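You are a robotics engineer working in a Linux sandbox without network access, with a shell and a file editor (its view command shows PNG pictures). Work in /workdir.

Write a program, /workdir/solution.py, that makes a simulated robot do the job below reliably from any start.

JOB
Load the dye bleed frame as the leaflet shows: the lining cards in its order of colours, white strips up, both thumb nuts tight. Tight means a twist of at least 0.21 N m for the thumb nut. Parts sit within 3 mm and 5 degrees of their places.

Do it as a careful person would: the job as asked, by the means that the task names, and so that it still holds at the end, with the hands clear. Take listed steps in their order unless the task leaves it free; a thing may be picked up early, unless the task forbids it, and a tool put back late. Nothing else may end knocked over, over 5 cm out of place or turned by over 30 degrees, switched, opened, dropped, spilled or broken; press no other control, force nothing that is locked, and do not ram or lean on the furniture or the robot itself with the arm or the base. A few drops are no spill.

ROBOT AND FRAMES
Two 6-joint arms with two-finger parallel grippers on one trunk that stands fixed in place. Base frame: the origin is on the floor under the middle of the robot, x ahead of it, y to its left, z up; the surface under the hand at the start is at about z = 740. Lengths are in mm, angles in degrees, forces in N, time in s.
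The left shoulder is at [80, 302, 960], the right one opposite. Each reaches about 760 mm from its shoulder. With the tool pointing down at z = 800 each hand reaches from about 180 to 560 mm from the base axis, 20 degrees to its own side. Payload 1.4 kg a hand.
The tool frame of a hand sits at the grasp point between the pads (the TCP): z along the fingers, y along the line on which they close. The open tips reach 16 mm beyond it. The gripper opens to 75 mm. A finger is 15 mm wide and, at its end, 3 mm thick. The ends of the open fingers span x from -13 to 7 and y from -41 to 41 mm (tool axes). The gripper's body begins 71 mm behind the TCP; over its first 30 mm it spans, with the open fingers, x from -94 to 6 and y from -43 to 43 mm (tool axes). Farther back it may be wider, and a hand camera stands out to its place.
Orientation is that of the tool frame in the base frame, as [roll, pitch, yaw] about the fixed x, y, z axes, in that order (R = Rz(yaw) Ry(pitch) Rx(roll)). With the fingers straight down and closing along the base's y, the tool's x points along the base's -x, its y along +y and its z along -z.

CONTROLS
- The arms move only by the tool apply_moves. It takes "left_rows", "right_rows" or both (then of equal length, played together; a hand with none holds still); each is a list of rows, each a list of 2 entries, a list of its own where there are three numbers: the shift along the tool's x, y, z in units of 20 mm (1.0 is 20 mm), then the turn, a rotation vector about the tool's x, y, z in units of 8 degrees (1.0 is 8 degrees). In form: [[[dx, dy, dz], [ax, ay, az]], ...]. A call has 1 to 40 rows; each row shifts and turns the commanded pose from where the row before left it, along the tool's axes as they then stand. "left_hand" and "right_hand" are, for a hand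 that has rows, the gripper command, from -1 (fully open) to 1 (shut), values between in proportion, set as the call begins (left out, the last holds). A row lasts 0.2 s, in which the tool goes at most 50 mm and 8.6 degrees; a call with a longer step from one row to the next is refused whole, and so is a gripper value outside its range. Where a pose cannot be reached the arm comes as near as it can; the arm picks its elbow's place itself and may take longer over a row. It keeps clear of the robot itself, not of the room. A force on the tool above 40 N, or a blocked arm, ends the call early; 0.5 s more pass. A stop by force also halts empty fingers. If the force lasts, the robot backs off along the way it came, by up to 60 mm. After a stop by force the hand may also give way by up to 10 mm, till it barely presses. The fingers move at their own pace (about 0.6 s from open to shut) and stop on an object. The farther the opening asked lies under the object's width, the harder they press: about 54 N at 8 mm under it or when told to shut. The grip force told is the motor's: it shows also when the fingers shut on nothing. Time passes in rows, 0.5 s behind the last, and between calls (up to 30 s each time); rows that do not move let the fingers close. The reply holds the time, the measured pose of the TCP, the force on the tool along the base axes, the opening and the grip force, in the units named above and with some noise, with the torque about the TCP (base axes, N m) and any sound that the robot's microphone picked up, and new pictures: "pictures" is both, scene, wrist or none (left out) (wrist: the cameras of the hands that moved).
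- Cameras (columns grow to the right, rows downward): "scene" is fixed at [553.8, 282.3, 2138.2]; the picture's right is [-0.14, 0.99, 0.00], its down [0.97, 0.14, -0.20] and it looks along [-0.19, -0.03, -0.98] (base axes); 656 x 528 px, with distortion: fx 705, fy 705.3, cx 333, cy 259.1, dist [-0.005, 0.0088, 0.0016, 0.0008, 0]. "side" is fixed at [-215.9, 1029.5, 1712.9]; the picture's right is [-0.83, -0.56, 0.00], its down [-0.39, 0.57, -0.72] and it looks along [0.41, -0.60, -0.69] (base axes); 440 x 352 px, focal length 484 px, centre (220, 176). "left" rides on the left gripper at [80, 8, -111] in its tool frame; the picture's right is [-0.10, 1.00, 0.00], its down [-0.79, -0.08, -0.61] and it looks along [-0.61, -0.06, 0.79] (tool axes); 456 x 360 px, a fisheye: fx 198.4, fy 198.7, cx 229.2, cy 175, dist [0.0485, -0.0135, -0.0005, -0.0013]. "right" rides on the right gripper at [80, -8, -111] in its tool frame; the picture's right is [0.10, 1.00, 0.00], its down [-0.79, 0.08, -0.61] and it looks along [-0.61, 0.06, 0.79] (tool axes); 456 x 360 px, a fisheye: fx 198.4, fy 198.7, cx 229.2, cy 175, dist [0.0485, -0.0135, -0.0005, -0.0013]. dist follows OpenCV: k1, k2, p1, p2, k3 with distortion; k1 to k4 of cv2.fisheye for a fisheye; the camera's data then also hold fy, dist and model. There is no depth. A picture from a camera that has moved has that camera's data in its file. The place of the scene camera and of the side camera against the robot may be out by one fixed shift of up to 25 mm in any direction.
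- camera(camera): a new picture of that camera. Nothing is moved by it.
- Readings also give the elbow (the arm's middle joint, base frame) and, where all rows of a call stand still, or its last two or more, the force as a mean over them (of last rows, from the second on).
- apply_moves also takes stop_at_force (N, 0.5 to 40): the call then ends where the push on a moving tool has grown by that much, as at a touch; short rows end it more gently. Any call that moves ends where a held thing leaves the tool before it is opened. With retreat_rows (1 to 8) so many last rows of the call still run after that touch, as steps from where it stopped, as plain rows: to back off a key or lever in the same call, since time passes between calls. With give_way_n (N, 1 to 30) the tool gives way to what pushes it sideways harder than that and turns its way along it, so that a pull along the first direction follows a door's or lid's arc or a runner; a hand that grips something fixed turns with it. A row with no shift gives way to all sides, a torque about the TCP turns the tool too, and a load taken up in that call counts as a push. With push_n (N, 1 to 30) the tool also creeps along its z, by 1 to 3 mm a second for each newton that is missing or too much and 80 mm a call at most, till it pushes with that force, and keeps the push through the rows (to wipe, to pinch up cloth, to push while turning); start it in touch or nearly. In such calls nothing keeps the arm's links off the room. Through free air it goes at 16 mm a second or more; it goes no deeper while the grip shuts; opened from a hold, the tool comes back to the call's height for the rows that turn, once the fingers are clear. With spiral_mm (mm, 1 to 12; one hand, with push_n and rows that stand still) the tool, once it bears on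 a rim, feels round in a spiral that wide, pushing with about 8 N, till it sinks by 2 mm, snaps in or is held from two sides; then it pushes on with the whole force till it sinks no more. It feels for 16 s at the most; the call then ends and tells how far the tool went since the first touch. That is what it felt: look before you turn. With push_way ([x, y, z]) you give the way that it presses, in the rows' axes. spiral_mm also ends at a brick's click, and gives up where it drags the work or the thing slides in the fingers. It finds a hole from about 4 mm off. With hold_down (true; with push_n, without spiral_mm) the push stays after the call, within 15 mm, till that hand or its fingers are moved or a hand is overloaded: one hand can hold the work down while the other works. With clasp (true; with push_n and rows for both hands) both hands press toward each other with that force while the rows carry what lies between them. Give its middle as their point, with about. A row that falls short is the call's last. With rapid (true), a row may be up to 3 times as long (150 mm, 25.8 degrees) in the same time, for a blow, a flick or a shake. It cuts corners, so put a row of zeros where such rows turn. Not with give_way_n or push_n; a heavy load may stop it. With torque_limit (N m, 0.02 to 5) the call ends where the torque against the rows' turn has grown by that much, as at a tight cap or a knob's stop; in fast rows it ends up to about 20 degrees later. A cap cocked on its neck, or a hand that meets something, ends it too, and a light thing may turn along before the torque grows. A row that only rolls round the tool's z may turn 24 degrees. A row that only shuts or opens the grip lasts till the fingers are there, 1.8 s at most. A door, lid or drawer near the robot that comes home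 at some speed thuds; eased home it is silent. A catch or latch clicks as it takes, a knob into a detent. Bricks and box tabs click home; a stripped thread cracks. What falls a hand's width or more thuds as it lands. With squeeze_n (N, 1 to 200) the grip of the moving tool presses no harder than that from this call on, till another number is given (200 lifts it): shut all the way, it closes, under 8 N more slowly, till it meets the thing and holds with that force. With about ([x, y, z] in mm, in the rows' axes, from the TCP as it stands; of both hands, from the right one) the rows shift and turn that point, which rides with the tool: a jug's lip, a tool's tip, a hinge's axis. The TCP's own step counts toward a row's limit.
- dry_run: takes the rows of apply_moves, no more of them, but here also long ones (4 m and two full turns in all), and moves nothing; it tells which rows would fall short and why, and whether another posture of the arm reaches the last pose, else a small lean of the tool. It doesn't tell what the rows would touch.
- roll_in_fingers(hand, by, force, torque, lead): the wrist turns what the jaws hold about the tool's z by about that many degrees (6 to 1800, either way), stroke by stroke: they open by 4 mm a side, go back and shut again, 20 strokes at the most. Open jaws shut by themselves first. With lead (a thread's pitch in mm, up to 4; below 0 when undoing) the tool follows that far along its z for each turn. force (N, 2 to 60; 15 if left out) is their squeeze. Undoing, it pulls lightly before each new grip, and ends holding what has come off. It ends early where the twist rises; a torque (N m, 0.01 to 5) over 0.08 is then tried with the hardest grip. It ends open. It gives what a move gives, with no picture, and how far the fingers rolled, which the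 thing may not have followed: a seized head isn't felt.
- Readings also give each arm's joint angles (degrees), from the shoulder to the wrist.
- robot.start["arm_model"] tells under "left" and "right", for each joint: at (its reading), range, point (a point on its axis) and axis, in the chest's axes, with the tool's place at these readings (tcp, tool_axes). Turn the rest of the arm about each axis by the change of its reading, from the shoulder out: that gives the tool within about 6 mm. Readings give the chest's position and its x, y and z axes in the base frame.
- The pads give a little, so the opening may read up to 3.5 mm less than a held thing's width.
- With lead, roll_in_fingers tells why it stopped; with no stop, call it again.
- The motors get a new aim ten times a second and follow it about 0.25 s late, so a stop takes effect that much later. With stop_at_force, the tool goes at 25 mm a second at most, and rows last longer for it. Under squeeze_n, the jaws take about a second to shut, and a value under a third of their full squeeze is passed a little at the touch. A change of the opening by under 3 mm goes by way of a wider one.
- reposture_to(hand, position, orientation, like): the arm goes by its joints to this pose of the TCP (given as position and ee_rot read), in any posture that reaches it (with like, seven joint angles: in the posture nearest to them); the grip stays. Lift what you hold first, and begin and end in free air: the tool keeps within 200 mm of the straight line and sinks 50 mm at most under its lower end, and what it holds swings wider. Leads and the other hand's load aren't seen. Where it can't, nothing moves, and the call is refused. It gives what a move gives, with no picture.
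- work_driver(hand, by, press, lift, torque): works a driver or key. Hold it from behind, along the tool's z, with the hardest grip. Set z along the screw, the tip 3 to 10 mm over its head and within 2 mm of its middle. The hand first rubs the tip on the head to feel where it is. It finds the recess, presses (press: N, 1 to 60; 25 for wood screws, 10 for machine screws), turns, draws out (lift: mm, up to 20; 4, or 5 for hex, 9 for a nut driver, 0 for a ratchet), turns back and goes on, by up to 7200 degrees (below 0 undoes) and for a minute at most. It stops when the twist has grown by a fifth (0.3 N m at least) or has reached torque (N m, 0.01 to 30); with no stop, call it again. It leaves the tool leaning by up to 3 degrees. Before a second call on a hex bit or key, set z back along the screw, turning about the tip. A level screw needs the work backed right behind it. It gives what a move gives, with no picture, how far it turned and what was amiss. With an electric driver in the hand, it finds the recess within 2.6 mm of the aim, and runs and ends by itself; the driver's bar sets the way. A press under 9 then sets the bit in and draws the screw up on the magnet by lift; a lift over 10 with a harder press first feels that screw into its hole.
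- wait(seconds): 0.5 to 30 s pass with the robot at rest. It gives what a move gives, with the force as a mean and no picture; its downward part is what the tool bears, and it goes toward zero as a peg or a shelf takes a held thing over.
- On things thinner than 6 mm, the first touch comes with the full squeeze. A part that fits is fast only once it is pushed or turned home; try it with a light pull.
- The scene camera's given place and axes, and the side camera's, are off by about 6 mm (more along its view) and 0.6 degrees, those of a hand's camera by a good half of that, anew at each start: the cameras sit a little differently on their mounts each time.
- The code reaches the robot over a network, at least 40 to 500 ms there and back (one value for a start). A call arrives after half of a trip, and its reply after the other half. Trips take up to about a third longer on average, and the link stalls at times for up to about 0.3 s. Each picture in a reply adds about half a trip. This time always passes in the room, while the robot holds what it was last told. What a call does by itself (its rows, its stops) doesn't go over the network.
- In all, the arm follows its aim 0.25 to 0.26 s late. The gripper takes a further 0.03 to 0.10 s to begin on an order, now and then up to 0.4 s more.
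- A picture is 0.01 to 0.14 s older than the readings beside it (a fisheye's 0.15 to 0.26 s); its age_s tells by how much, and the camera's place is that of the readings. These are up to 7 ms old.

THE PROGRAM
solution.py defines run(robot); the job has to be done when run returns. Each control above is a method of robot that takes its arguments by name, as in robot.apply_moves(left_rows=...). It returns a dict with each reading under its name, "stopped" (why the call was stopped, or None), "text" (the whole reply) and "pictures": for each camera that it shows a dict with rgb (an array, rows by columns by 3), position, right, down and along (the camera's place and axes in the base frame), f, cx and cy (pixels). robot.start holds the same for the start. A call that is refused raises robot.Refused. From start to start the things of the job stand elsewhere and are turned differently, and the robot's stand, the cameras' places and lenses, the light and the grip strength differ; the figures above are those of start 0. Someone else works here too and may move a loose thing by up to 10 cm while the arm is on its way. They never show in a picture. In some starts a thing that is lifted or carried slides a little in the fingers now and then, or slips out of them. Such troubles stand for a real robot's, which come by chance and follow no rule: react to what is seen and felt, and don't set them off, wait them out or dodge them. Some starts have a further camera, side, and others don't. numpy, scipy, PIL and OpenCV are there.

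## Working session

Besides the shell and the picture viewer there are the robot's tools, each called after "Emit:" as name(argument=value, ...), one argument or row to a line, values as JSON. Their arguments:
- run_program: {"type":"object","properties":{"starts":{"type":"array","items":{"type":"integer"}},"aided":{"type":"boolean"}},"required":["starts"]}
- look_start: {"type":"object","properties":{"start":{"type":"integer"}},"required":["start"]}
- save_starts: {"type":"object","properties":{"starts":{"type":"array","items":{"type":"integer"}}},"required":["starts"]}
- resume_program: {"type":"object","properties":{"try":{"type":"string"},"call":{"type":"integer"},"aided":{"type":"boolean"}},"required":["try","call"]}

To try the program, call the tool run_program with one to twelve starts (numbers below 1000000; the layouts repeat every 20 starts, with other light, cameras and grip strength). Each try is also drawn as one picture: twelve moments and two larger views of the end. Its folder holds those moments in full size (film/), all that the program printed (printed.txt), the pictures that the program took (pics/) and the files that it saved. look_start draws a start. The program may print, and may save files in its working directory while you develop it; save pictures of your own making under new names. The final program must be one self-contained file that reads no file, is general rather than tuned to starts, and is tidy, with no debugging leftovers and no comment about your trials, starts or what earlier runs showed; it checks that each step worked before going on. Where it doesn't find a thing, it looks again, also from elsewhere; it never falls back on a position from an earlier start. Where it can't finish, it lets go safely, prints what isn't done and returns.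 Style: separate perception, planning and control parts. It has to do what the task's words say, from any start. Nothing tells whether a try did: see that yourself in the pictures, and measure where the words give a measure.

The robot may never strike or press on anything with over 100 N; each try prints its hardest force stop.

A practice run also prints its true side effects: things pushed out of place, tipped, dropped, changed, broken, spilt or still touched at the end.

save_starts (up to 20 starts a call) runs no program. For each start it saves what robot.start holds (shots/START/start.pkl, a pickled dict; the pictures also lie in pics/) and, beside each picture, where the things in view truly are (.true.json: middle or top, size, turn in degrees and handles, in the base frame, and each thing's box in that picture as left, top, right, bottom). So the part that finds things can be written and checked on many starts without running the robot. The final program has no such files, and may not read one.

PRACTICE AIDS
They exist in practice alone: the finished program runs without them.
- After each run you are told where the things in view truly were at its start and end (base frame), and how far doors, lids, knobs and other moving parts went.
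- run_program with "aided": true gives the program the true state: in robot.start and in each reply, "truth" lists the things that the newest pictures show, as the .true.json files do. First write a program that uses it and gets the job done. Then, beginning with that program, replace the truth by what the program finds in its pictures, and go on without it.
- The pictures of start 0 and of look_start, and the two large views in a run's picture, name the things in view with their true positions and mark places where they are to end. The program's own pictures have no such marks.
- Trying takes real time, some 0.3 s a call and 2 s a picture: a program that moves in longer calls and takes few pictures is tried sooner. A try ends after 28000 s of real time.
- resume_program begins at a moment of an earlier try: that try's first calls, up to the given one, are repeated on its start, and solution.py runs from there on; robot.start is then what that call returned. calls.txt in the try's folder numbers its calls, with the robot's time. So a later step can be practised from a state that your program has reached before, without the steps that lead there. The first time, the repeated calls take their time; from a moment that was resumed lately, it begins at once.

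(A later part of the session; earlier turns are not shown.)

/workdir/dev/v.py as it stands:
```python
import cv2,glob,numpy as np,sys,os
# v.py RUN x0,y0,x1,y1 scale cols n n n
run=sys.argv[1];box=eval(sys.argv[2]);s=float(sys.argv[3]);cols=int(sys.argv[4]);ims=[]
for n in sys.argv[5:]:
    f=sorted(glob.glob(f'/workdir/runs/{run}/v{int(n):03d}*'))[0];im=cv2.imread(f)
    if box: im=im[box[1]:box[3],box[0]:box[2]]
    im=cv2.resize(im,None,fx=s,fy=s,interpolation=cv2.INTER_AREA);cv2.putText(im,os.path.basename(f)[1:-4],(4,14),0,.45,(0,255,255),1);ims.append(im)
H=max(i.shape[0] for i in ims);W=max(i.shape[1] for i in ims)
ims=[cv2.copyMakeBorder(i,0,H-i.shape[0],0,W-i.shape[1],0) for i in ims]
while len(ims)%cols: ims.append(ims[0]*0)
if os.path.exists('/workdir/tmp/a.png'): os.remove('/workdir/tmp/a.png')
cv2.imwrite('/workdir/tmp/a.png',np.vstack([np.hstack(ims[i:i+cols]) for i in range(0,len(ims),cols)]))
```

```bash
cd /workdir; cat src/70_job.py
```

```text
# ======================================================================================
# Control: the job, step by step.
# ======================================================================================

AIM_BIASES = (0.4, 0.4, 1.4, -0.6, 0.4, 1.4, -0.6, 2.4, -1.6)
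CALIBRATION_LOOKS = [(0, 10, 150), (60, 10, 125), (-60, 10, 125), (0, 0, 110), (0, 30, 125)]
SWEEP = [lying(430, y) for y in sorted(span(600, 200), key=abs)] + [lying(340, y) for y in range(-500, 600, 200)]
FAR = 520.0
MOST_TRIES = 10


class Job:
    def __init__(self, robot):
        self.robot, self.world = robot, World()
        self.arms = [Arm(robot, side) for side in ("left", "right")]
        self.scene, self.first_picture, self.scene_error = None, None, np.eye(4)
        self.begun, self.drawn = None, {}

    # ---- getting about

    def go(self, arm, joints):
        for other in self.arms:
            if other is not arm:
                self.park(other)
        self.travel(arm, joints)

    def travel(self, arm, joints):
        arm.follow(plan_route(arm, joints, arm.spheres(), Obstacles(self.world.shapes())))

    def park(self, arm):
        if not arm.is_parked():
            self.travel(arm, PARKED)
        if not arm.aim_known:
            arm.take_aim()

    def look_at(self, arm, target, yaw, lean, distance):
        joints = viewpoint(arm, target, yaw, lean, distance, Obstacles(self.world.shapes()))
        if joints is None:
            return None
        self.go(arm, joints)
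        return arm.look()

    def look_over(self, arm, thing):
        """A close view of a part; a fallen pin is best seen from straight above."""
        return self.look_at(arm, thing.pose[:3, 3], 0, -15 if thing.kind in ROLLERS else 5, 90)

    def nearer_arm(self, thing):
        return min(self.arms, key=lambda arm: distance_from(arm, thing.pose))

    @property
    def builder(self):
        return self.nearer_arm(self.world.base)

    # ---- looking round

    def survey(self):
        for arm in self.arms:
            self.park(arm)
        picture = self.robot.camera(camera="scene")["pictures"]["scene"]
        self.scene = View(picture, camera_pose(picture) @ self.scene_error).without(
            [shape for arm in self.arms for shape in arm.shapes()])
        self.first_picture = self.first_picture or picture
        self.world.survey(self.scene)
        self.seek(FIXTURES)
        if not self.world.base:
            raise Trouble("the base is not to be seen")

    def seek(self, kinds):
        """Goes over the bench with the hands' cameras while things of some kinds are lacking."""
        arms = [arm for arm in self.arms if arm.calibration.done] or self.arms
        for place in SWEEP:
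            if any(self.world.lacking(kind) for kind in kinds):
                view = self.look_at(min(arms, key=lambda arm: distance_from(arm, place)), place[:3, 3], 0, 10, 190)
                if view:
                    self.world.add_from(view, kinds)

    def frame_views(self, arm, hidden_by=()):
        """Views of the frame from several sides, each with the base's pose in it."""
        arm.open(FULL_OPENING)
        for yaw in (0, 60, -60):
            view = self.look_at(arm, self.world.base.pose[:3, 3] + 50 * UP, yaw, 10, 110)
            if view:
                yield view, self.world.locate_base(view, 30, hidden_by)

    def calibrate(self, arm):
        """Finds the arm's errors from several looks at the big things near it."""
        world = self.world
        calibration = arm.calibration = Calibration(arm.side, not any(one.calibration.done for one in self.arms))
        things = sorted(world.trays, key=lambda tray: distance_from(arm, tray.pose) + 150 * (tray.kind is PIN_TRAY))
        things = [world.base] * (arm is self.builder) + things
        expected = {thing: thing.pose for thing in things if thing is things[0] or distance_from(arm, thing.pose) < 620}
        looks = [(things[0], look) for look in CALIBRATION_LOOKS]
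        looks += [(thing, (0, 0, 150)) for thing in expected if thing is not things[0]]
        poses = {}
        arm.open(FULL_OPENING)
        for thing, (yaw, lean, distance) in looks:
            view = self.look_at(arm, thing.pose[:3, 3] + 15 * UP, yaw, lean, distance + 0.25 * (thing.kind.width - 96))
            if view:
                calibration.see_fingers(view.picture, arm.opening)
                found = world.sight(view, thing, len(calibration.sightings) < 2 or thing not in poses)
                if found:
                    calibration.add(thing, arm.joints, view, found)
                    if abs(wrap(yaw_of(found.pose) - yaw_of(expected[thing]))) > 90:
                        expected[thing] = expected[thing] @ turn(z=180)
                    poses = calibration.refine(expected)
                    for one, pose in poses.items():
                        world.move(one, pose)
        if len(calibration.sightings) < 4:
            raise Trouble(f"the {arm.side} arm's looks do not agree")
        calibration.done = True
        if calibration.leads:
            self.correct_scene(expected, poses)

    def correct_scene(self, expected, poses):
        """Makes the scene camera agree with the leading arm about the things that both have seen."""
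        overseen = {thing: pose for thing, pose in poses.items() if thing.view.picture is self.scene.picture}
        if overseen:
            error = camera_error(self.scene, expected, overseen)
            self.scene_error = self.scene_error @ error
            self.scene = View(self.scene.picture, self.scene.pose @ error, self.scene.blind)
            self.world.survey(self.scene)

    def ready(self, arm):
        if not arm.calibration.done:
            self.calibrate(arm)
        return arm

    def read_order(self):
        arm = self.ready(self.builder)
        self.seek(PARTS)
        pose = self.world.leaflet.pose
        for lean, distance in ((50, 230), (40, 270), (58, 200)):
            outward = np.degrees(np.arctan2(*(pose[:2, 3] - mirrored(arm.side, shift(*SHOULDER))[:2, 3])[::-1]))
            view = self.look_at(arm, apply(pose, [26, 0, 0]), -outward, lean, distance)
            colours = view and read_leaflet(view, pose)
            if colours:
                return colours
        colours = read_leaflet(self.scene, pose)
        if not colours:
            raise Trouble("the leaflet cannot be read")
        return colours

    # ---- picking up and putting down

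    def inspect(self, arm, thing):
        """Finds a part with a hand's camera, if that gets there."""
        view = self.look_over(arm, thing)
        if view:
            self.world.find(view, thing, 30)
        return bool(view)

    def close_on(self, arm, thing, grasp, sag):
        """Grips a thing that seems `sag` mm higher than it is; gives it with its pose in the tool frame."""
        tool, rise = grasp.tool(thing, self.world)
        tool = shift(z=sag) @ tool
        arm.glide(shift(z=4) @ tool, 5)
        arm.settle(tool, ORIGIN, LOOSE, 4, tries=5)
        depth = height_of(tool) - 3 * (rise > 0)
        for _ in range(3):
            arm.dip(ORIGIN, depth)
            if rise > 0 or abs(height_of(arm.pose) - depth) < 1.3:
                break
        arm.shut(HANDLING[thing.kind].squeeze)
        if not arm.holds(thing.kind):
            self.world.miss(thing)
            raise Trouble(f"the fingers missed the {thing.kind.name}")
        if rise > 0:
            sag += np.clip(height_of(arm.pose) - height_of(tool), -3, 3)
        held = inv(arm.pose) @ shift(z=sag) @ thing.pose @ turn(z=grasp.yaw)
        return Thing(thing.kind, shift(y=-apply(held, (HANDLING[thing.kind].tips + 4) * UP)[1]) @ held)

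    def pick_up(self, arm, thing, onward):
        kind, world = thing.kind, self.world
        inspected = kind in ROLLERS and self.inspect(arm, thing)
        for doubt in (10 if inspected else 30, 10, 10):
            _, grasp = plan_grasp(arm, thing, world, onward)
            if not grasp:
                world.miss(thing)
                raise Trouble(f"the {kind.name} cannot be gripped")
            planned = grasp.tool(thing, world)[0]
            self.go(arm, raised(arm, arm.calibration.joints(planned), 45))
            if abs(arm.opening - opening_for(kind)) > 1.5:
                arm.open(opening_for(kind))
            sag = world.find(arm.look(), thing, doubt)
            tool = shift(z=sag) @ grasp.tool(thing, world)[0]
            if norm((tool - planned)[:3, 3]) < 12 and joint_margin(arm.calibration.joints(shift(z=18) @ tool)) > 1:
                break
        arm.glide(shift(z=18) @ tool)
        arm.load = self.close_on(arm, thing, grasp, world.find(arm.look(), thing, 5))
        world.loose.remove(thing)
        arm.rise(34 if kind is PIN else 24, 5)
        arm.watch_load(arm.look(), clear=True)

    def put_down(self, arm, places=None):
        """Lays the held part at the best of some resting places, or wherever there is room."""
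        kind, held = arm.load.kind, arm.load.pose
        places = places or resting_places(kind, self.world, arm, arm, lambda _: 0.0)
        _, plan = plan_rest(arm, kind, held, places, Obstacles(self.world.shapes()))
        if not plan:
            raise Trouble(f"there is no room for the {kind.name}")
        seat, placement = plan
        self.go(arm, arm.calibration.joints(shift(z=15 + placement.drop) @ seat @ placement.attitude @ inv(held)))
        arm.watch_load(arm.look(), clear=True)
        tool = seat @ placement.attitude @ inv(arm.load.pose)
        arm.glide(shift(z=5) @ tool, 5)
        arm.settle(tool, arm.load.pose[:3, 3], 1.5 * LOOSE, 5, tries=3)
        arm.dip(arm.load.pose[:3, 3], height_of(seat) - 1.5)
        self.world.put(kind, levelled(arm.load_shape[1], height_of(seat)))
        arm.let_go()
        arm.rise(25)

    def slide(self, arm, tray, ways):
        """Slides a tray by one of its rails, by the first of some shifts that has room."""
        world = self.world
        view = self.look_at(arm, tray.pose[:3, 3], 0, 5, 150)
        found = view and world.locate(view, tray, 25)
        if not found:
            return
        world.move(tray, levelled(found.pose, 0.0))
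        plan = plan_slide(arm, tray, ways, world)
        if not plan:
            return
        rail, grasp, way = plan
        arm.open(opening_for(RAIL))
        self.go(arm, arm.calibration.joints(shift(z=20) @ grasp.tool(rail, world)[0]))
        found = world.locate(arm.look(), tray, 5) or found
        rail.pose = levelled(found.pose, 0.0) @ inv(tray.pose) @ rail.pose
        self.close_on(arm, rail, grasp, height_of(found.pose))
        start = arm.pose
        self.drawn.setdefault(tray, (arm, tray.pose[:3, 3]))
        arm.glide(shift(*way) @ start, 4, in_touch=True)
        arm.open(opening_for(RAIL))
        world.move(tray, levelled(arm.pose @ inv(start) @ tray.pose, 0.0))
        arm.rise(25)

    def push_back(self, tray):
        """Returns a tray that was drawn nearer to where it stood."""
        arm, place = self.drawn[tray]
        self.survey()
        way = place - tray.pose[:3, 3]
        if norm(way) > 25:
            self.slide(arm, tray, [share * way for share in (1.1, 0.7)])
            if norm(place - tray.pose[:3, 3]) > 35:
                raise Trouble("a tray is not back in its place")

    def fetch(self, slot):
        """Gets a part for the slot into the building hand, by way of a better place if need be."""
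        world, builder, thing = self.world, self.builder, self.nearest(slot.kind)
        onward = filling_cost(builder, slot, thing.kind, world)
        bearable = min(cost + onward(held) for cost, _, held in grips_for(thing.kind, True)) + 3.2
        if plan_grasp(builder, thing, world, onward)[0] > bearable:
            nearer = self.ready(self.nearer_arm(thing))
            self.inspect(nearer, thing)
            tray = world.tray_under(thing)
            if (tray and tray.kind is TRAY and tray not in self.drawn and distance_from(nearer, thing.pose) > FAR
                    and plan_grasp(nearer, thing, world)[0] > 4.0):
                self.slide(nearer, tray, ways_nearer(nearer, thing))
        leaning = thing.kind is FALLEN_PIN and tilt_of(thing.pose) > 3
        if leaning or plan_grasp(builder, thing, world, onward)[0] > bearable:
            relay = plan_relay([arm for arm in self.arms if arm.calibration.done], builder, thing, world, onward)
            if relay:
                thing.kind, thing.pose = relay.kind, relay.pose
                self.pick_up(relay.carrier, thing, relay.onward)
                self.put_down(relay.carrier, relay.places)
                thing = world.loose[-1]
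        self.pick_up(builder, thing, onward)
        if thing.kind is FALLEN_PIN:
            builder.load = Thing(PIN, stood_up(builder.load.pose))

    def nearest(self, kind):
        """The part to take next. A stray one goes first, while the frame is still open."""
        things = [thing for thing in self.world.loose if is_same_part(thing.kind, kind)]
        if not things:
            raise Trouble(f"no {kind.name} is to be seen")
        return min(things, key=lambda thing: (self.world.misses_at(thing.pose), thing.at_home,
                                              distance_from(self.builder, thing.pose)))

    # ---- getting lost parts back

    def is_filled(self, arm, slot):
        votes = [self.world.is_filled(view, deck, slot.kind, slot.seat)
                 for view, deck in self.frame_views(arm, [slot.shape(self.world.base.pose)])]
        return 2 * sum(votes) >= max(1, len(votes))

    def retrieve(self, arm, slot):
        """Seeks a lacking part in the likely places, on the bench and on the frame."""
        world, kind = self.world, slot.kind
        for thing in world.suspects(self.scene, self.first_picture, kind):
            view = world.lacking(kind) and self.look_over(self.ready(self.nearer_arm(thing)), thing)
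            if view:
                world.add_if_seen(view, thing)
        if world.lacking(kind) and kind is PIN:
            world.add_from_base(self.frame_views(arm))
            return
        if kind in LAYERS and slot is self.begun:
            self.lift_out(arm, slot)
        if not arm.load:
            self.seek([kind])
        if world.lacking(kind) and kind not in LAYERS:
            for view, deck in self.frame_views(arm):
                world.add_from_top(view, deck, kind)

    def lift_out(self, arm, slot):
        """Shuts the fingers over a layer's seat, so as to take out the layer if it is stuck there."""
        world, stuck = self.world, shift(z=12) @ slot.seat
        thing = Thing(slot.kind, world.base.pose @ stuck)
        _, grasp = plan_grasp(arm, thing, world, filling_cost(arm, slot, slot.kind, world))
        if grasp:
            rise = STUD_TOP + 20 - stuck[2, 3]
            self.go(arm, raised(arm, arm.calibration.joints(grasp.tool(thing, world)[0]), rise))
            thing.pose = world.locate_base(arm.look(), 30, [thing.shape]) @ stuck
            arm.glide(shift(z=rise) @ grasp.tool(thing, world)[0])
            try:
                arm.load = self.close_on(arm, thing, grasp, 0.0)
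            except Trouble:
                arm.open(FULL_OPENING)
            arm.rise(rise, 4)
            if arm.load:
                arm.watch_load(arm.look(), world.posts(world.base.pose), clear=True)

    # ---- building

    def fill(self, slot):
        """Fills a slot, going on from wherever an earlier try has left its part."""
        world, arm = self.world, self.ready(self.builder)
        for one in self.arms:
            if one.load and (one is not arm or one.load.kind is not slot.kind):
                self.put_down(one)
        astray = not arm.load and (slot is self.begun or world.lacking(slot.kind))
        if not (astray and self.is_filled(arm, slot)):
            if astray and world.lacking(slot.kind):
                self.retrieve(arm, slot)
            if not arm.load:
                self.fetch(slot)
            self.begun = slot
            self.put_in(arm, slot)
        if slot.kind is NUT:
            self.tighten(slot)
        world.built.append((slot.kind, slot.seat))

    def put_in(self, arm, slot):
        """Leads the held part to its seat and checks it there; lays it aside if it does not go in."""
        for bias in AIM_BIASES:
            insertion = self.approach(arm, slot, bias)
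            if not insertion:
                break
            if insertion.lead_down():
                insertion.release()
                view = arm.look()
                deck = self.world.locate_base(view, 5, [slot.shape(insertion.deck)])
                if self.world.is_filled(view, deck, slot.kind, slot.seat) or self.is_filled(arm, slot):
                    return
                raise Trouble(f"the {slot.kind.name} does not sit right")
            insertion.withdraw()
        self.put_down(arm)
        raise Trouble(f"the {slot.kind.name} does not go in as it was held")

    def approach(self, arm, slot, bias):
        """Brings the held part over its slot, planning anew if the base or the part has moved.
        Gives the insertion that can begin there, or None."""
        world = self.world
        for _ in range(4):
            _, placement = plan_filling(arm, slot, arm.load.pose, world, Obstacles(world.shapes()))
            if not placement:
                break
            insertion = Insertion(world, arm, slot, placement, bias)
            planned = insertion.tool(insertion.clear_height)
            self.go(arm, raised(arm, arm.calibration.joints(planned), 27 if slot.kind is PIN else 12))
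            insertion.watch(120, clear=True)
            now = insertion.tool(insertion.clear_height)
            if norm(as_step(inv(planned) @ now)) < 10 and joint_margin(arm.calibration.joints(now)) > 1:
                return insertion
        return None

    def tighten(self, slot):
        arm = self.builder
        screwing = Screwing(self.world, arm, slot)
        arm.open(opening_for(NUT))
        self.go(arm, arm.calibration.joints(screwing.tool(screwing.first, -25)))
        screwing.descend()
        screwing.tighten()

    # ---- the whole

    def lift_clear(self, arm):
        """Frees a hand from whatever it was at, keeping what it holds well."""
        if arm.load and not arm.holds(arm.load.kind):
            arm.load = None
        if not arm.is_parked():
            if not arm.load and arm.opening < 60:
                arm.open(arm.opening + 12)
            arm.rise(max(20.0, STUD_TOP + 30 - height_of(arm.pose)))
            if not arm.aim_known:
                arm.take_aim()

    def retire(self):
        for arm in self.arms:
            self.lift_clear(arm)
        for arm in self.arms:
            if arm.load:
                self.put_down(arm)
            self.park(arm)

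    def persist(self, step, *arguments):
        """Does a step; after trouble, looks at the whole bench again and tries anew."""
        for attempt in range(MOST_TRIES):
            self.world.leniency = min(0.15, 0.05 * attempt)
            try:
                if attempt or not self.scene:
                    for arm in self.arms:
                        self.lift_clear(arm)
                    self.survey()
                return step(*arguments)
            except (Trouble, self.robot.Refused, np.linalg.LinAlgError) as trouble:
                print(f"Trouble: {trouble}.")
        raise Trouble("nothing helped")

    def run(self):
        steps = {}
        try:
            slots = assembly(self.persist(self.read_order))
            steps = {f"step {number}, the {slot.kind.name}": (self.fill, slot) for number, slot in enumerate(slots, 1)}
            steps["the check of the first thumb nut"] = self.tighten, slots[-2]
            for name in list(steps):
                self.persist(*steps[name])
                del steps[name]
            print("The frame is loaded and both thumb nuts are tight.")
        except Trouble:
            print("Not done:", "; ".join(steps) or "everything")
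        for step in [(self.retire,)] + [(self.push_back, tray) for tray in self.drawn] + [(self.retire,)]:
            try:
                self.persist(*step)
            except Trouble:
                print("Not done: tidying up")


def run(robot):
    Job(robot).run()
```

```bash
cd /workdir; cat src/47_world.py
```

```text
# ======================================================================================
# Perception: what lies where on the bench, and what the leaflet says.
# ======================================================================================

BENCH_MIDDLE, BENCH_EXTENT = np.array([470.0, 0.0, BENCH]), (330, 900)
CLEAR_MATCH = 0.6


class Trouble(Exception):
    """Something is not as it should be."""


def spot_leaflet(view):
    """The leaflet's pose, from its foot: a wide filled strip with bare bench before and beside it."""
    chart = Chart(view, shift(*BENCH_MIDDLE), (400, 900), 4)
    filled, seen, found = chart.share("filled"), chart.seen.astype(np.float32), []
    for yaw in span(12, 3):
        x, y, _ = np.moveaxis(apply(turn(z=-yaw), grid(100, 280, 4)), -1, 0)
        beyond = np.abs(y) - LEAFLET.width / 2
        areas = [(x > 0) & (x < 40) & (beyond < 0), (x < 0) & (x > -20) & (beyond < 0),
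                 (x > 0) & (x < 24) & (beyond > 10) & (beyond < 40)]
        strip, front, flanks = (mean_by(filled, weights) / mean_by(seen, weights).clip(0.5)
                                for weights in ((area / area.sum()).astype(np.float32) for area in areas))
        score = (strip - front - 0.5 * flanks) * (chart.points[..., 0] > 500)
        at = np.unravel_index(score.argmax(), score.shape)
        found.append((score[at], lying(*chart.points[at][:2], yaw)))
    return max(found, key=lambda match: match[0])[1] @ turn(y=-LEAFLET_SLOPE) @ shift(x=LEAFLET_HEIGHT / 2)


def read_leaflet(view, pose):
    """The cards' colours in the order of the leaflet's pictures, or None if it cannot be read."""
    chart = Chart(view, pose, (135, 205), 2)
    colour = np.log(sample(view.rgb, chart.pixels, cv2.INTER_LINEAR) + 8.0)
    hue = (colour[..., [0, 2]] - colour[..., [1]]).astype(np.float32)
    hue -= np.median(hue[chart.seen], axis=0) if chart.seen.any() else 0
    places = {}
    for name, red, blue, _ in PALETTE:
        if name in CARDS and name not in places:
            way = unit(np.array([red, blue]))
            purity = (hue @ way - 1.5 * np.abs(hue @ [-way[1], way[0]])).clip(0) * chart.seen
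            patches = cv2.blur(purity, (15, 7))
            if patches.max() < 0.05:
                return None
            places[name] = apply(inv(pose), chart.points[np.unravel_index(patches.argmax(), patches.shape)])
    if chart.seen[len(chart.seen) // 3:-10].mean() < 0.97:
        return None
    top = max(place[0] for place in places.values())
    return sorted(places, key=lambda name: (round((top - places[name][0]) / LEAFLET_ROW), -places[name][1]))


class Thing:
    """`view` is the view in which it was spotted, if any; a part `at_home` has its place on the pin tray."""

    def __init__(self, kind, pose, view=None, at_home=False):
        self.kind, self.pose, self.view, self.at_home = kind, pose, view, at_home

    @property
    def shape(self):
        return self.kind.solids, self.pose

    def is_over(self, other):
        return other.kind.solids[0].covers(apply(inv(other.pose), self.pose[:3, 3]))


class World:
    """The things on the bench, and the parts that are built in, with their poses on the base.
    `leniency` lets fainter edges pass, for things that lie in a shadow."""

    def __init__(self):
        self.outline, self.leaflet, self.leniency = None, None, 0.0
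        self.fixtures, self.loose, self.built, self.misses = [], [], [], []

    # ---- what is known

    @property
    def base(self):
        return next((thing for thing in self.fixtures if thing.kind is BASE), None)

    @property
    def trays(self):
        return [thing for thing in self.fixtures if thing.kind is not BASE]

    def lacking(self, kind):
        """How many things of a kind are not accounted for."""
        known = [thing.kind for thing in self.fixtures + self.loose] + [built for built, _ in self.built]
        return max(0, KIT[kind] - sum(is_same_part(kind, other) for other in known))

    def homes(self, kind):
        return [tray.pose @ home for tray in self.trays if tray.kind is PIN_TRAY for home in HOMES.get(kind, [])]

    def stack(self, deck):
        return [(kind.solids, deck @ seat) for kind, seat in self.built]

    def posts(self, deck):
        """What stands up from a base with the given pose, and so may hide a part."""
        return [(SHANKS, deck)] + [(kind.solids, deck @ seat) for kind, seat in self.built if kind in (PIN, NUT)]

    def shapes(self, but=None):
        things = [thing for thing in [self.leaflet] + self.fixtures + self.loose if thing and thing is not but]
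        return [thing.shape for thing in things] + (self.stack(self.base.pose) if self.built else [])

    def shapes_near(self, thing):
        return [shape for shape in self.shapes(thing) if norm((shape[1] - thing.pose)[:2, 3]) < 200]

    def lying_on(self, fixture):
        return [thing for thing in self.loose if thing.is_over(fixture)]

    def tray_under(self, thing):
        return next((tray for tray in self.trays if thing.is_over(tray)), None)

    def rested(self, thing, pose):
        """The pose in which a part comes to rest on what lies beneath it, from near a given one."""
        level, half = levelled(pose), np.abs(thing.kind.solids[0].corners()[:, :2]).max(axis=0) - 3
        feet = np.array(list(itertools.product(*(np.linspace(-h, h, int(h) + 1) for h in half * (half > 3)), [0])))
        bearers = self.fixtures + [other for other in self.loose if other.kind in LAYERS and thing.kind not in LAYERS]
        shapes = [bearer.shape for bearer in bearers] + (self.stack(self.base.pose) if self.built else [])
        floor = floor_under(apply(level, feet), shapes, height_of(pose) + 20)
        plane = np.c_[np.ones(len(feet)), feet[:, :2]]
        limits = [(None, None)] + [(-0.7, 0.7) if np.ptp(along) else (0, 0) for along in feet.T[:2]]
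        height, slope_x, slope_y = linprog([1, 0, 0], -plane, -floor, bounds=limits).x
        return levelled(pose, height) @ turn(*np.degrees(np.arctan([slope_y, -slope_x])))

    # ---- changes

    def move(self, thing, pose):
        """Gives a fixture a new pose; it takes along what lies on it."""
        for rider in self.lying_on(thing):
            rider.pose = pose @ inv(thing.pose) @ rider.pose
        thing.pose = pose

    def put(self, kind, pose):
        self.loose.append(Thing(FALLEN_PIN, pose @ turn(z=90)) if kind is PIN_BY_ENDS else Thing(kind, pose))

    def misses_at(self, pose):
        return sum(norm(place - pose[:2, 3]) < 15 for place in self.misses)

    def miss(self, thing):
        """Notes that a part was not there; one at home is only given up the second time."""
        if thing in self.loose and (not thing.at_home or self.misses_at(thing.pose)):
            self.loose.remove(thing)
        self.misses.append(thing.pose[:2, 3])

    # ---- finding things

    def survey(self, view):
        """Finds everything anew, as far as a picture of the whole bench shows it."""
        self.outline = Chart(view, shift(*BENCH_MIDDLE), BENCH_EXTENT, 4).bench_outline()
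        self.leaflet = Thing(LEAFLET, spot_leaflet(view))
        view = self.bench_in(view)
        for thing in self.fixtures:
            self.follow(view.without([other.shape for other in self.fixtures if other is not thing]), thing)
        self.loose = [thing for thing in self.loose if thing.at_home
                      or (thing.kind in PARTS and not view.shows(view.project(thing.pose[:3, 3])))]
        self.add_from(view, [*FIXTURES, *PARTS])

    def bench_in(self, view):
        return view.within(np.c_[self.outline, np.full(len(self.outline), BENCH)]).without([self.leaflet.shape])

    def follow(self, view, thing):
        """Brings a fixture's pose up to date, if the view shows it well."""
        bare = Kind(thing.kind.name, thing.kind.solids[:1], thing.kind.face, thing.kind.width)
        score, pose = spot_near(view, Thing(bare, thing.pose), 130)
        if score > CLEAR_MATCH:
            self.move(thing, levelled(fit_level(view, thing.kind, pose, 4, []).pose, 0.0))
            thing.view = view

    def add_from(self, view, kinds):
        """Adds the lacking things of some kinds that a view shows on the bench or on the trays."""
        for kind in kinds:
            if self.lacking(kind) and kind in FIXTURES:
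                self.fixtures += self.spot(view.without([thing.shape for thing in self.fixtures]), kind, 0.0)
                if kind is PIN_TRAY:
                    self.loose += [Thing(part, home, at_home=True) for part in HOMES for home in self.homes(part)]
            elif self.lacking(kind) and self.base:
                known = [thing.shape for thing in [self.base] + self.loose] + self.stack(self.base.pose)
                for part in self.spot(view.without(known), kind, RAIL_TOP * (kind in LAYERS + [WASHER])):
                    self.loose.append(self.grounded(view, part))

    def grounded(self, view, thing):
        """A thing moved along the line of sight till it rests on what is beneath it."""
        thing.pose = self.rested(thing, along_sight(view, thing.pose, height_of(self.rested(thing, thing.pose))))
        return thing

    def spot(self, view, kind, height):
        """The likeliest things of a kind that lie at some height, judged by their colours and edges."""
        def allowed(points):
            on_bench = depth_within(self.outline, points) > kind.width / 2 - 25
            return on_bench & ~view.hidden(points, [self.leaflet.shape])

        count, cell, matches = self.lacking(kind), 1.5 if kind.width < 30 else 4 if kind is TRAY else 3, []
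        for score, pose in spot(view, kind, BENCH_MIDDLE + height * UP, BENCH_EXTENT, cell, count + 5, allowed):
            found, score = fit_level(view, kind, pose, 4, []), score * 0.7 ** self.misses_at(pose)
            if is_likely(kind, score, found.support):
                matches.append((score * (0.2 + found.support), Thing(kind, levelled(found.pose, height), view)))
        return [thing for _, thing in sorted(matches, key=lambda match: -match[0])[:count]]

    def suspects(self, scene, earlier, kind):
        """Where a lacking part may be: a pin where the scene has changed, or a part back at its home."""
        things = []
        if kind is PIN:
            places = self.homes(PIN) + [self.base.pose @ shift(*hole, HOLE_FLOOR) for hole in HOLES]
            view = compared(self.bench_in(scene), earlier).without([([Rod(8, 0, 63)], place) for place in places])
            things = [self.grounded(view, Thing(lie, pose)) for lie, least in ((FALLEN_PIN, 0.33), (PIN, 0.5))
                      for score, pose in spot(view, lie, BENCH_MIDDLE, BENCH_EXTENT, 1.5, 4) if score > least]
        things += [Thing(kind, home, at_home=True) for home in self.homes(kind)]
        return [thing for thing in things if self.misses_at(thing.pose) < 3 and not thing.is_over(self.base)
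                and all(norm((thing.pose - other.pose)[:2, 3]) > 12 for other in self.loose)]

    def add_if_seen(self, view, thing):
        found = self.locate(view, thing, 10)
        if found:
            thing.pose = thing.pose if thing.at_home else self.rested(thing, found.pose)
            self.loose.append(thing)

    def add_from_base(self, sightings):
        """Adds a pin that stands or lies loose on the base, from several views with the base's pose in each."""
        views = [(view.without(self.posts(deck) + [(DECK_LINES, deck)]), deck) for view, deck in sightings]
        places, found = grid(62, 46, 2).reshape(-1, 3) + DECK * UP, []
        trust = 0.8 ** np.array([self.misses_at(self.base.pose @ shift(*place)) for place in places])
        for kind, yaw in [(PIN, 0)] + [(FALLEN_PIN, yaw) for yaw in range(0, 180, 6)]:
            middle, way = (30 * UP, UP) if kind is PIN else (5 * UP, turn(z=yaw)[:3, 0])
            axes = places[:, None] + middle + np.outer(span(27, 6), way)
            scores = np.mean([np.sqrt(likeness_to_pin(view, apply(deck, axes))) for view, deck in views], axis=0) ** 2
            scores *= trust * (kind is PIN or (np.abs(places[:, :2]) < [59, 41]).all(axis=1))
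            found.append((scores.max(), Thing(kind, self.base.pose @ shift(*places[scores.argmax()]) @ turn(z=yaw))))
        score, thing = max(found, key=lambda match: match[0])
        if score > 0.4:
            self.loose.append(thing)

    def add_from_top(self, view, deck, kind):
        """Adds a lacking washer or thumb nut that lies loose on the top plate."""
        top = next(deck @ seat @ shift(z=built.face) for built, seat in self.built if built is TOP_PLATE)
        view = view.without([shape for shape in self.stack(deck) if height_of(shape[1]) > height_of(top) - 1])
        score, pose = spot_near(view, Thing(kind, top), 60)
        found = fit_level(view, kind, pose, 4, self.posts(deck))
        if self.lacking(kind) and is_likely(kind, score, found.support):
            self.loose.append(Thing(kind, levelled(found.pose), view))

    def is_filled(self, view, deck, kind, seat):
        """Whether a part shows in its seat; a thumb nut may stand anywhere on its thread."""
        seat = deck @ seat
        found = fit_seated(view, kind, seat, self.posts(deck) + [(BASE.solids, deck)] * (kind is PIN))
        if kind is PIN:
            miss = as_step(inv(seat) @ found.pose)
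            return np.abs(miss[:2]).max() < 2.2 and miss[2] < 6 and found.support > 0.55 and found.evidence > 1
        miss = as_step(inv(seat) @ along_sight(view, found.pose, max(height_of(seat), height_of(found.pose))))
        sits = np.abs(miss[:2]).max() < 3.5 and miss[2] < (14 if kind is NUT else 3.5) and norm(miss[3:5]) < 6
        if kind in LAYERS:
            card = card_showing(view, seat @ shift(z=kind.face))
            is_right = card is kind if kind in CARDS.values() else not card
            return sits and is_right and found.support > (0.5 if card else 0.6)
        return sits and found.support > {WASHER: 0.38, NUT: 0.3}[kind]

    def locate(self, view, thing, doubt, hidden_by=()):
        """The fit of a thing, sought by its edges near its pose, then by its colours within `doubt`."""
        kind, sag = thing.kind, 4.5 if thing.kind in LAYERS else 2.0
        others = [([solid for solid in solids if height_of(pose) + solid.top > height_of(thing.pose) + 1], pose)
                  for solids, pose in self.shapes_near(thing)] + list(hidden_by)
        found = fit_level(view, kind, thing.pose, min(doubt, 10.0), others, sag)
        if doubt > 10 and found.support < 0.75 and kind.solids[0].tint:
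            _, start = spot_near(view.without(hidden_by), thing, doubt)
            found = max(found, fit_level(view, kind, start, 7, others, sag), key=lambda one: one.support)
            if kind.period == 360:
                turned = fit_level(view, kind, start @ turn(z=180), 7, others, sag)
                found = turned if turned.support > found.support + 0.1 else found
        return found if found.support > LEAST_SUPPORT - self.leniency * (not is_same_part(kind, PIN)) else None

    def find(self, view, thing, doubt):
        """Notes where a hand sees a loose part; tells how much higher it seems than what it rests on.
        A pin's edges are soft, so at home it is placed mostly by its tray."""
        if is_same_part(thing.kind, PIN) and thing.is_over(self.base):
            return height_of(self.locate_base(view, doubt))
        if thing.kind in ROLLERS:
            return self.find_roller(view, thing, doubt)
        tray = self.tray_under(thing)
        if thing.at_home:
            seen = self.locate(view, tray, doubt)
            if not seen:
                raise Trouble("the pin tray is not where it was")
            self.move(tray, levelled(seen.pose, 0.0))
        found = self.require(view, thing, 4 if thing.at_home else doubt)
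        offset = (found.pose - thing.pose)[:2, 3]
        if thing.at_home:
            trust = np.clip(found.evidence / 40, 0, 0.45) if thing.kind is PIN else 1
            thing.pose = shift(*trust * offset) @ thing.pose
        else:
            seen = tray and norm(offset) > 12 and self.locate(view, tray, 35)
            if seen or (tray and norm(offset) < 18):
                self.move(tray, levelled(seen.pose, 0.0) if seen else shift(*offset) @ tray.pose)
            thing.pose = self.rested(thing, found.pose)
        return height_of(found.pose) - height_of(thing.pose)

    def find_roller(self, view, pin, doubt):
        """A fallen pin beside a fixture is placed by that, which also tells the height and may hide it."""
        def gap(fixture):
            return np.max(np.abs(apply(inv(fixture.pose), pin.pose[:3, 3])[:2]) - fixture.kind.solids[0].high[:2])

        fixture, sag = min(self.fixtures, key=gap), 0.0
        steep = unit(view.pose[:3, 3] - pin.pose[:3, 3])[2] > 0.5
        seen = steep and gap(fixture) < 45 and self.locate(view, fixture, 10)
        if seen and seen.support > 0.75:
            pose, sag = levelled(seen.pose, 0.0) @ inv(fixture.pose) @ pin.pose, height_of(seen.pose)
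            self.move(fixture, levelled(seen.pose, 0.0))
            pin.pose, doubt = pose, doubt if doubt > 10 else 3
            view = View(view.picture, shift(z=-sag) @ view.pose, view.blind)
        axis = apply(pin.pose @ pin.kind.solids[0].axis, np.outer(span(27, 3), [1, 0, 0]))
        if not seen or np.mean(view.shows(view.project(axis)) & ~view.hidden(axis, self.shapes_near(pin), 1.5)) > 0.6:
            pin.pose = self.rested(pin, self.require(view, pin, doubt).pose)
        return sag

    def require(self, view, thing, doubt):
        found = self.locate(view, thing, doubt)
        if not found:
            self.miss(thing)
            raise Trouble(f"the {thing.kind.name} is not where it was")
        return found

    def locate_base(self, view, doubt, hidden_by=()):
        """The base's pose as a hand sees it just now."""
        found = self.locate(view, self.base, doubt, hidden_by)
        if not found:
            raise Trouble("the base is not where it was")
        self.move(self.base, levelled(found.pose, 0.0))
        return found.pose

    def sight(self, view, thing, rough):
        """The fit of a big thing in all six freedoms; `rough` while the arm's errors are unknown."""
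        kind, others = thing.kind, self.shapes_near(thing)
        _, start = spot_near(view, thing, 90 if rough else 25)
        steps = [span(16, 2), span(16, 2), span(14, 7)] if rough else [span(7.5, 1.5), span(7.5, 1.5), span(4, 4)]

        def riders(pose):
            return [(solids, pose @ inv(thing.pose) @ place) for solids, place in others]

        fits = []
        for yaw in np.arange(0, kind.period, 180):
            pose = search(view, kind.solids, start @ turn(z=yaw), steps + [[0], [0], span(4, 2)], riders(start))
            fits.append(fit(view, kind.solids, pose, [20, 20, 10, 4, 4, 10], riders(pose),
                            radii=(5, 4, 3, 2, 1.25, 1.25)))
        found = max(fits, key=lambda one: one.support)
        return found if found.support > LEAST_SUPPORT else None


def is_likely(kind, score, support):
    """Whether a thing is there, given the match of its colours and the support of its edges."""
    return score * (0.2 + support) > 0.4 or (kind is NUT and score > 0.2 and support > 0.75)


def floor_under(points, shapes, below):
    """The height of the highest of the shapes under each point, of those that stay below some height."""
    heights = np.zeros(len(points))
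    for solids, pose in shapes:
        local = apply(inv(pose), points)
        for solid in solids:
            if height_of(pose) + solid.top < below:
                heights = np.maximum(heights, solid.covers(local) * (height_of(pose) + solid.top))
    return heights


def along_sight(view, pose, height):
    """A pose moved along the line of sight to some height."""
    sight = pose[:3, 3] - view.pose[:3, 3]
    return shift(*sight * (height - height_of(pose)) / sight[2]) @ pose


def spot_near(view, thing, doubt):
    """The best match of a thing's colours within `doubt` mm of its own pose: (score, pose)."""
    kind, size = thing.kind, doubt + thing.kind.solids[0].reach + 25
    (score, pose), = spot(view, kind, thing.pose[:3, 3], (size, size), min(size / 70, kind.width / 7), 1,
                          lambda points: norm(points[..., :2] - thing.pose[:2, 3], axis=-1) < doubt)
    back = yaw_of(thing.pose) - yaw_of(pose)
    return score, pose @ turn(z=back if kind.is_round else back - wrap(back, 180))


def card_showing(view, face):
    """The card whose colour shows on the upper face of the stack, if any."""
    chart = Chart(view, face, (30, 22), 2)
    shares = {card: chart.share(colour).sum() / (chart.seen.sum() + 1) for colour, card in CARDS.items()}
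    card = max(shares, key=shares.get)
    return card if shares[card] > 0.3 else None


def fit_level(view, kind, pose, doubt, others, sag=0.1):
    """The fit of a lying thing whose place is known to within `doubt` mm, its height to about `sag`."""
    if kind in ROLLERS:
        return fit_roller(view, kind.solids[0], pose, int(doubt), others)
    steps = span(doubt, max(1.0, doubt / 7))
    yaws = span(0 if kind.is_round else 4, min(2.0, 110 / kind.solids[0].reach))
    heights = np.arange(-3, 10, 3) if sag > 3 else [0]
    start = search(view, kind.solids, pose, [steps, steps, heights, [0], [0], yaws], others)
    tilt = 0.5 if tilt_of(pose) < 2 else 3.0
    return fit(view, kind.solids, start, [6, 6, sag, tilt, tilt, 0.01 if kind.is_round else 4], others)


def fit_roller(view, roller, pose, doubt, others):
    """The fit of a fallen pin. Its edges are soft, so it is sought as a grey ridge between two flanks.
    Its place along its length is left alone as far as it is seen end on."""
    axis, best = pose @ roller.axis, Fit(pose)
    lengthwise = int(round(doubt * (1 - abs(unit(view.pose[:3, 3] - axis[:3, 3]) @ axis[:3, 0])) ** 2))
    along = np.abs(span(38))[:, None]
    body, beyond = ((area / area.sum()).astype(np.float32) for area in (along < 29, along > 32))
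    for yaw in span(3 + doubt, 1.5):
        chart = Chart(view, axis @ turn(z=yaw), (lengthwise + 40, doubt + 10), 1)
        colour = cv2.blur(sample(view.tints["colour"], chart.pixels, cv2.INTER_LINEAR), (1, 3))
        crest = cv2.blur(colour, (3, 1))
        steps = np.array([[crest - np.roll(colour, side * width, axis=1) for side in (1, -1)] for width in range(4, 8)])
        ridge = np.hypot(norm(steps[..., :2], axis=-1), 0.6 * steps[..., 2].clip(0)).min(axis=1).mean(axis=0)
        ridge *= np.exp(-(norm(crest[..., :2], axis=2) / 0.45) ** 2)
        seen = (chart.seen & ~view.hidden(chart.points, others)).astype(np.float32)
        ridge = 2 * seen * ridge / (ridge + 0.2)
        support = (mean_by(ridge, body) / mean_by(seen, body).clip(0.6) - mean_by(ridge, beyond) / 2)[40:-40, 10:-10]
        if support.max() > best.support:
            x, y = np.unravel_index(support.argmax(), support.shape)
            best = Fit(axis @ turn(z=yaw) @ shift(x - lengthwise, y - doubt) @ inv(roller.axis), support.max())
    return best


def likeness_to_pin(view, axes):
    """How much each row of points looks like the axis of a pin: of another colour than both its flanks."""
    across = 6.5 * unit(np.cross(axes - view.pose[:3, 3], axes[:, -1:] - axes[:, :1]))
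    pixels = [view.project(axes + side * across) for side in (0, 1, -1)]
    crest, left, right = (sample(view.tints["colour"], at, cv2.INTER_LINEAR) for at in pixels)
    step = ((crest - left) * (crest - right) @ [1, 1, 0.36]).clip(0)
    return np.where(view.shows(pixels[0]), step / (step + 0.01), 0.25).mean(axis=1)


def fit_seated(view, kind, seat, others):
    """The fit of a part at or somewhat above its seat."""
    start = search(view, kind.solids, seat, [span(1), span(1), np.arange(-2, 16, 0.5), [0], [0], [0]], others)
    return fit(view, kind.solids, start, [1, 1, 3, 2, 2, 0.01 if kind.is_round else 1.5], others)


def fit_held(view, kind, pose, others):
    """Two fits of a part in the fingers: where it was, and where it has slid or swung to (or None)."""
    pivot, spin = min(kind.face, HANDLING[kind].tips + 5) * UP, 0.01 if kind.is_round else 1.0
    steady = fit(view, kind.solids, pose, [1.0, 0.5, 0.4 if kind is PIN else 1.0, 1.2, 1.3, spin], others, pivot=pivot)
    best, best_evidence = None, steady.evidence + 2
    if kind is PIN:
        starts = [pose @ shift(z=z) for z in np.arange(-16, 6, 1.5)]
        spread, penalty = [0.3, 0.5, 1, 1.2, 0.3, spin], 0.25
    else:
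        ranges = [[span(2.4, 0.6), [0], np.arange(-7, 2.1), [0], span(10, 1), [0]]]
        ranges += [[span(9, 1.5), span(1.5, 1.5), span(7.5, 1.5), [0], span(30, 2), [0]]] * int(steady.support < 0.7)
        starts = [search(view, kind.solids, steady.pose, steps, others, pivot) for steps in ranges]
        spread, penalty = [1.0, 0.5, 1.0, 1.2, 2.0, spin], 0.6
    for start in starts:
        found = fit(view, kind.solids, start, spread, others, radii=(2, 1.25, 1.25), pivot=pivot)
        step = as_step(inv(steady.pose) @ found.pose, pivot)
        evidence = found.evidence - penalty * norm(step[:3]) - 0.25 * abs(step[4])
        if evidence > best_evidence and found.support > LEAST_SUPPORT:
            best, best_evidence = found, evidence
    return steady, best
```

```bash
cd /workdir; sed -n 796,850p runs/032_start6000/out.txt | cut -c1-250
```

```text
1319.5 #849       at [-10.2  -1.4 105.9] 
1319.5 #849  enter 86.0 tilt 0 drop 0.5 lean 20
1322.0 #851     level base [ 5.82 -1.99  0.16  0.78  0.21  0.04] sup 0.84 ev 36 z 0.2 v385
1322.0 #851     held thumb nut [-0.03 -0.06  0.05 -0.15 -0.2  -0.  ] sup 0.87 ev 32 z 89.1 v386
1322.0 #851       at [-8.   2.1 88.7] 
1329.5 #858     settle True [ 0.29  0.52  1.15 -1.58 -0.71  0.35]
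1330.4 #859     level base [-0.    0.72 -0.29 -0.    0.22 -0.07] sup 0.76 ev 27 z -0.3 v387
1330.4 #859     held thumb nut [ 0.02 -0.01 -0.02  0.04 -0.11  0.  ] sup 0.84 ev 29 z 88.1 v388
1330.4 #859       at [-1.7 -1.5 88.3] 
1333.7 #862     settle True [ 0.61  0.02  0.68 -0.36 -1.    0.45]
1334.5 #863     level base [-13.56   0.2   -0.11  -0.08   0.16  -0.09] sup 0.87 ev 30 z -0.1 v389
1334.5 #863     held thumb nut [ 0.05 -0.04 -0.01 -0.1  -0.26 -0.  ] sup 0.88 ev 29 z 88.2 v390
1334.5 #863       at [12.2 -0.4 88.2] 
1336.8 #865     settle True [-0.44  0.19 -0.4   0.64  0.6   0.17]
1337.6 #866     level base [-1.31  0.53 -0.22  0.11  0.21  0.08] sup 0.73 ev 20 z -0.2 v391
1337.6 #866     held thumb nut [-0.13 -0.04  0.06 -0.1  -0.09  0.  ] sup 0.78 ev 26 z 89.5 v392
1337.6 #866       at [-1.6 -0.2 89.5] 
1341.2 #869     level base [ 2.31  0.51 -0.53 -0.29  0.17 -0.21] sup 0.74 ev 23 z -0.5 v393
1341.2 #869     held thumb nut [-0.04  0.02  0.    0.1  -0.06 -0.  ] sup 0.87 ev 31 z 82.0 v394
1341.2 #869       at [-3.6 -1.  82.4] 
1341.2 #869   excess -3.6 [-1.   0.4  0.8]
1341.2 #869   passed 86.0 thumb nut
1341.2 #869   let go at [ -46.36   -0.58   82.04   -0.47    0.36 -179.77] [-1.   0.4  0.8]
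1344.5 #872     level base [ 5.23 -0.16  0.03  0.01  0.23  0.14] sup 0.79 ev 23 z 0.0 v395
1344.5 #872     seated thumb nut [ 1.31  1.14  5.4  -0.26  3.21  0.01] sup 0.18 ev -18 z 76.6 v396
1344.5 #872   NOT FILLED
1348.3 #875     level base [ 7.27 -2.09 -0.29 -0.05 -0.05  0.35] sup 0.92 ev 73 z -0.3 v397
1348.3 #875     seated thumb nut [ 0.03 -1.01 14.83  0.14 -0.05 -0.  ] sup 0.19 ev -19 z 85.5 v398
1348.3 #875   NOT FILLED
1352.1 #877     level base [ 0.08 -0.66 -0.63  0.01 -0.06  0.05] sup 1.00 ev 47 z -0.6 v399
1352.1 #877     seated thumb nut [ 0.37  1.22  1.89 -2.27 -0.47  0.02] sup 0.18 ev -18 z 72.2 v400
1352.1 #877   NOT FILLED
1358.2 #879     level base [-0.68  3.57 -1.3   0.01  0.03 -0.38] sup 0.97 ev 65 z -1.3 v401
1358.2 #879     seated thumb nut [ 1.5   1.45  7.98 -0.55 -0.03 -0.  ] sup 0.16 ev -22 z 77.7 v402
1358.2 #879   NOT FILLED
1358.2 #879 !!! TROUBLE the thumb nut does not sit right
1363.8 #881 survey [('tray', 414, -57, 0), ('tray', 405, 564, 0), ('pin t', 290, 185, 0), ('base', 484, 321, 0), ('thumb', 566, 311, 0)] v403
1363.8 #882 === FILL 17 thumb nut
1371.3 #885     level base [-2.97 -0.98 -0.91  0.07 -0.14 -0.11] sup 0.98 ev 71 z -0.9 v404
1371.3 #885     seated thumb nut [-0.91 -0.99  9.01  0.08  0.49  0.  ] sup 0.18 ev -20 z 79.0 v405
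1371.3 #885   NOT FILLED
1375.3 #887     level base [ 0.74 -2.31 -1.13 -0.04 -0.05  0.38] sup 0.99 ev 48 z -1.1 v406
1375.3 #887     seated thumb nut [ 0.23  0.63  1.62 -0.5   1.44 -0.01] sup 0.19 ev -17 z 71.5 v407
1375.3 #887   NOT FILLED
1381.3 #889     level base [-1.5   3.58 -1.08  0.02  0.02 -0.42] sup 0.98 ev 64 z -1.1 v408
1381.3 #889     seated thumb nut [ 0.99  1.11  5.91  0.39 -0.32  0.  ] sup 0.18 ev -20 z 75.8 v409
1381.3 #889   NOT FILLED
1381.3 #889 pick left thumb nut [566.18 311.12 740.  ]
1389.8 #892     level thumb nut [0. 0. 0. 0. 0. 0.] sup 0.00 ev 0 z 0.0 v410
1389.8 #892     level thumb nut [0. 0. 0. 0. 0. 0.] sup 0.00 ev 0 z 0.0 v411
1389.8 #892 !!! TROUBLE the thumb nut is not where it was
1398.0 #895 survey [('tray', 414, -58, 0), ('tray', 407, 564, 0), ('pin t', 290, 186, 0), ('base', 484, 321, 0), ('thumb', 566, 311, 0)] v412
1398.0 #896 === FILL 17 thumb nut
1406.0 #899     level base [-3.14 -0.83 -0.64  0.21 -0.13 -0.09] sup 0.99 ev 73 z -0.6 v413
1406.0 #899     seated thumb nut [-1.44  2.57  9.46 -1.19 -0.21 -0.  ] sup 0.21 ev -18 z 79.7 v414
```

```bash
cd /workdir; python3 dev/v.py 032_start6000 None 1 3 389 391 393 395 397 399 401 410 411
```

```text
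(no output)
```

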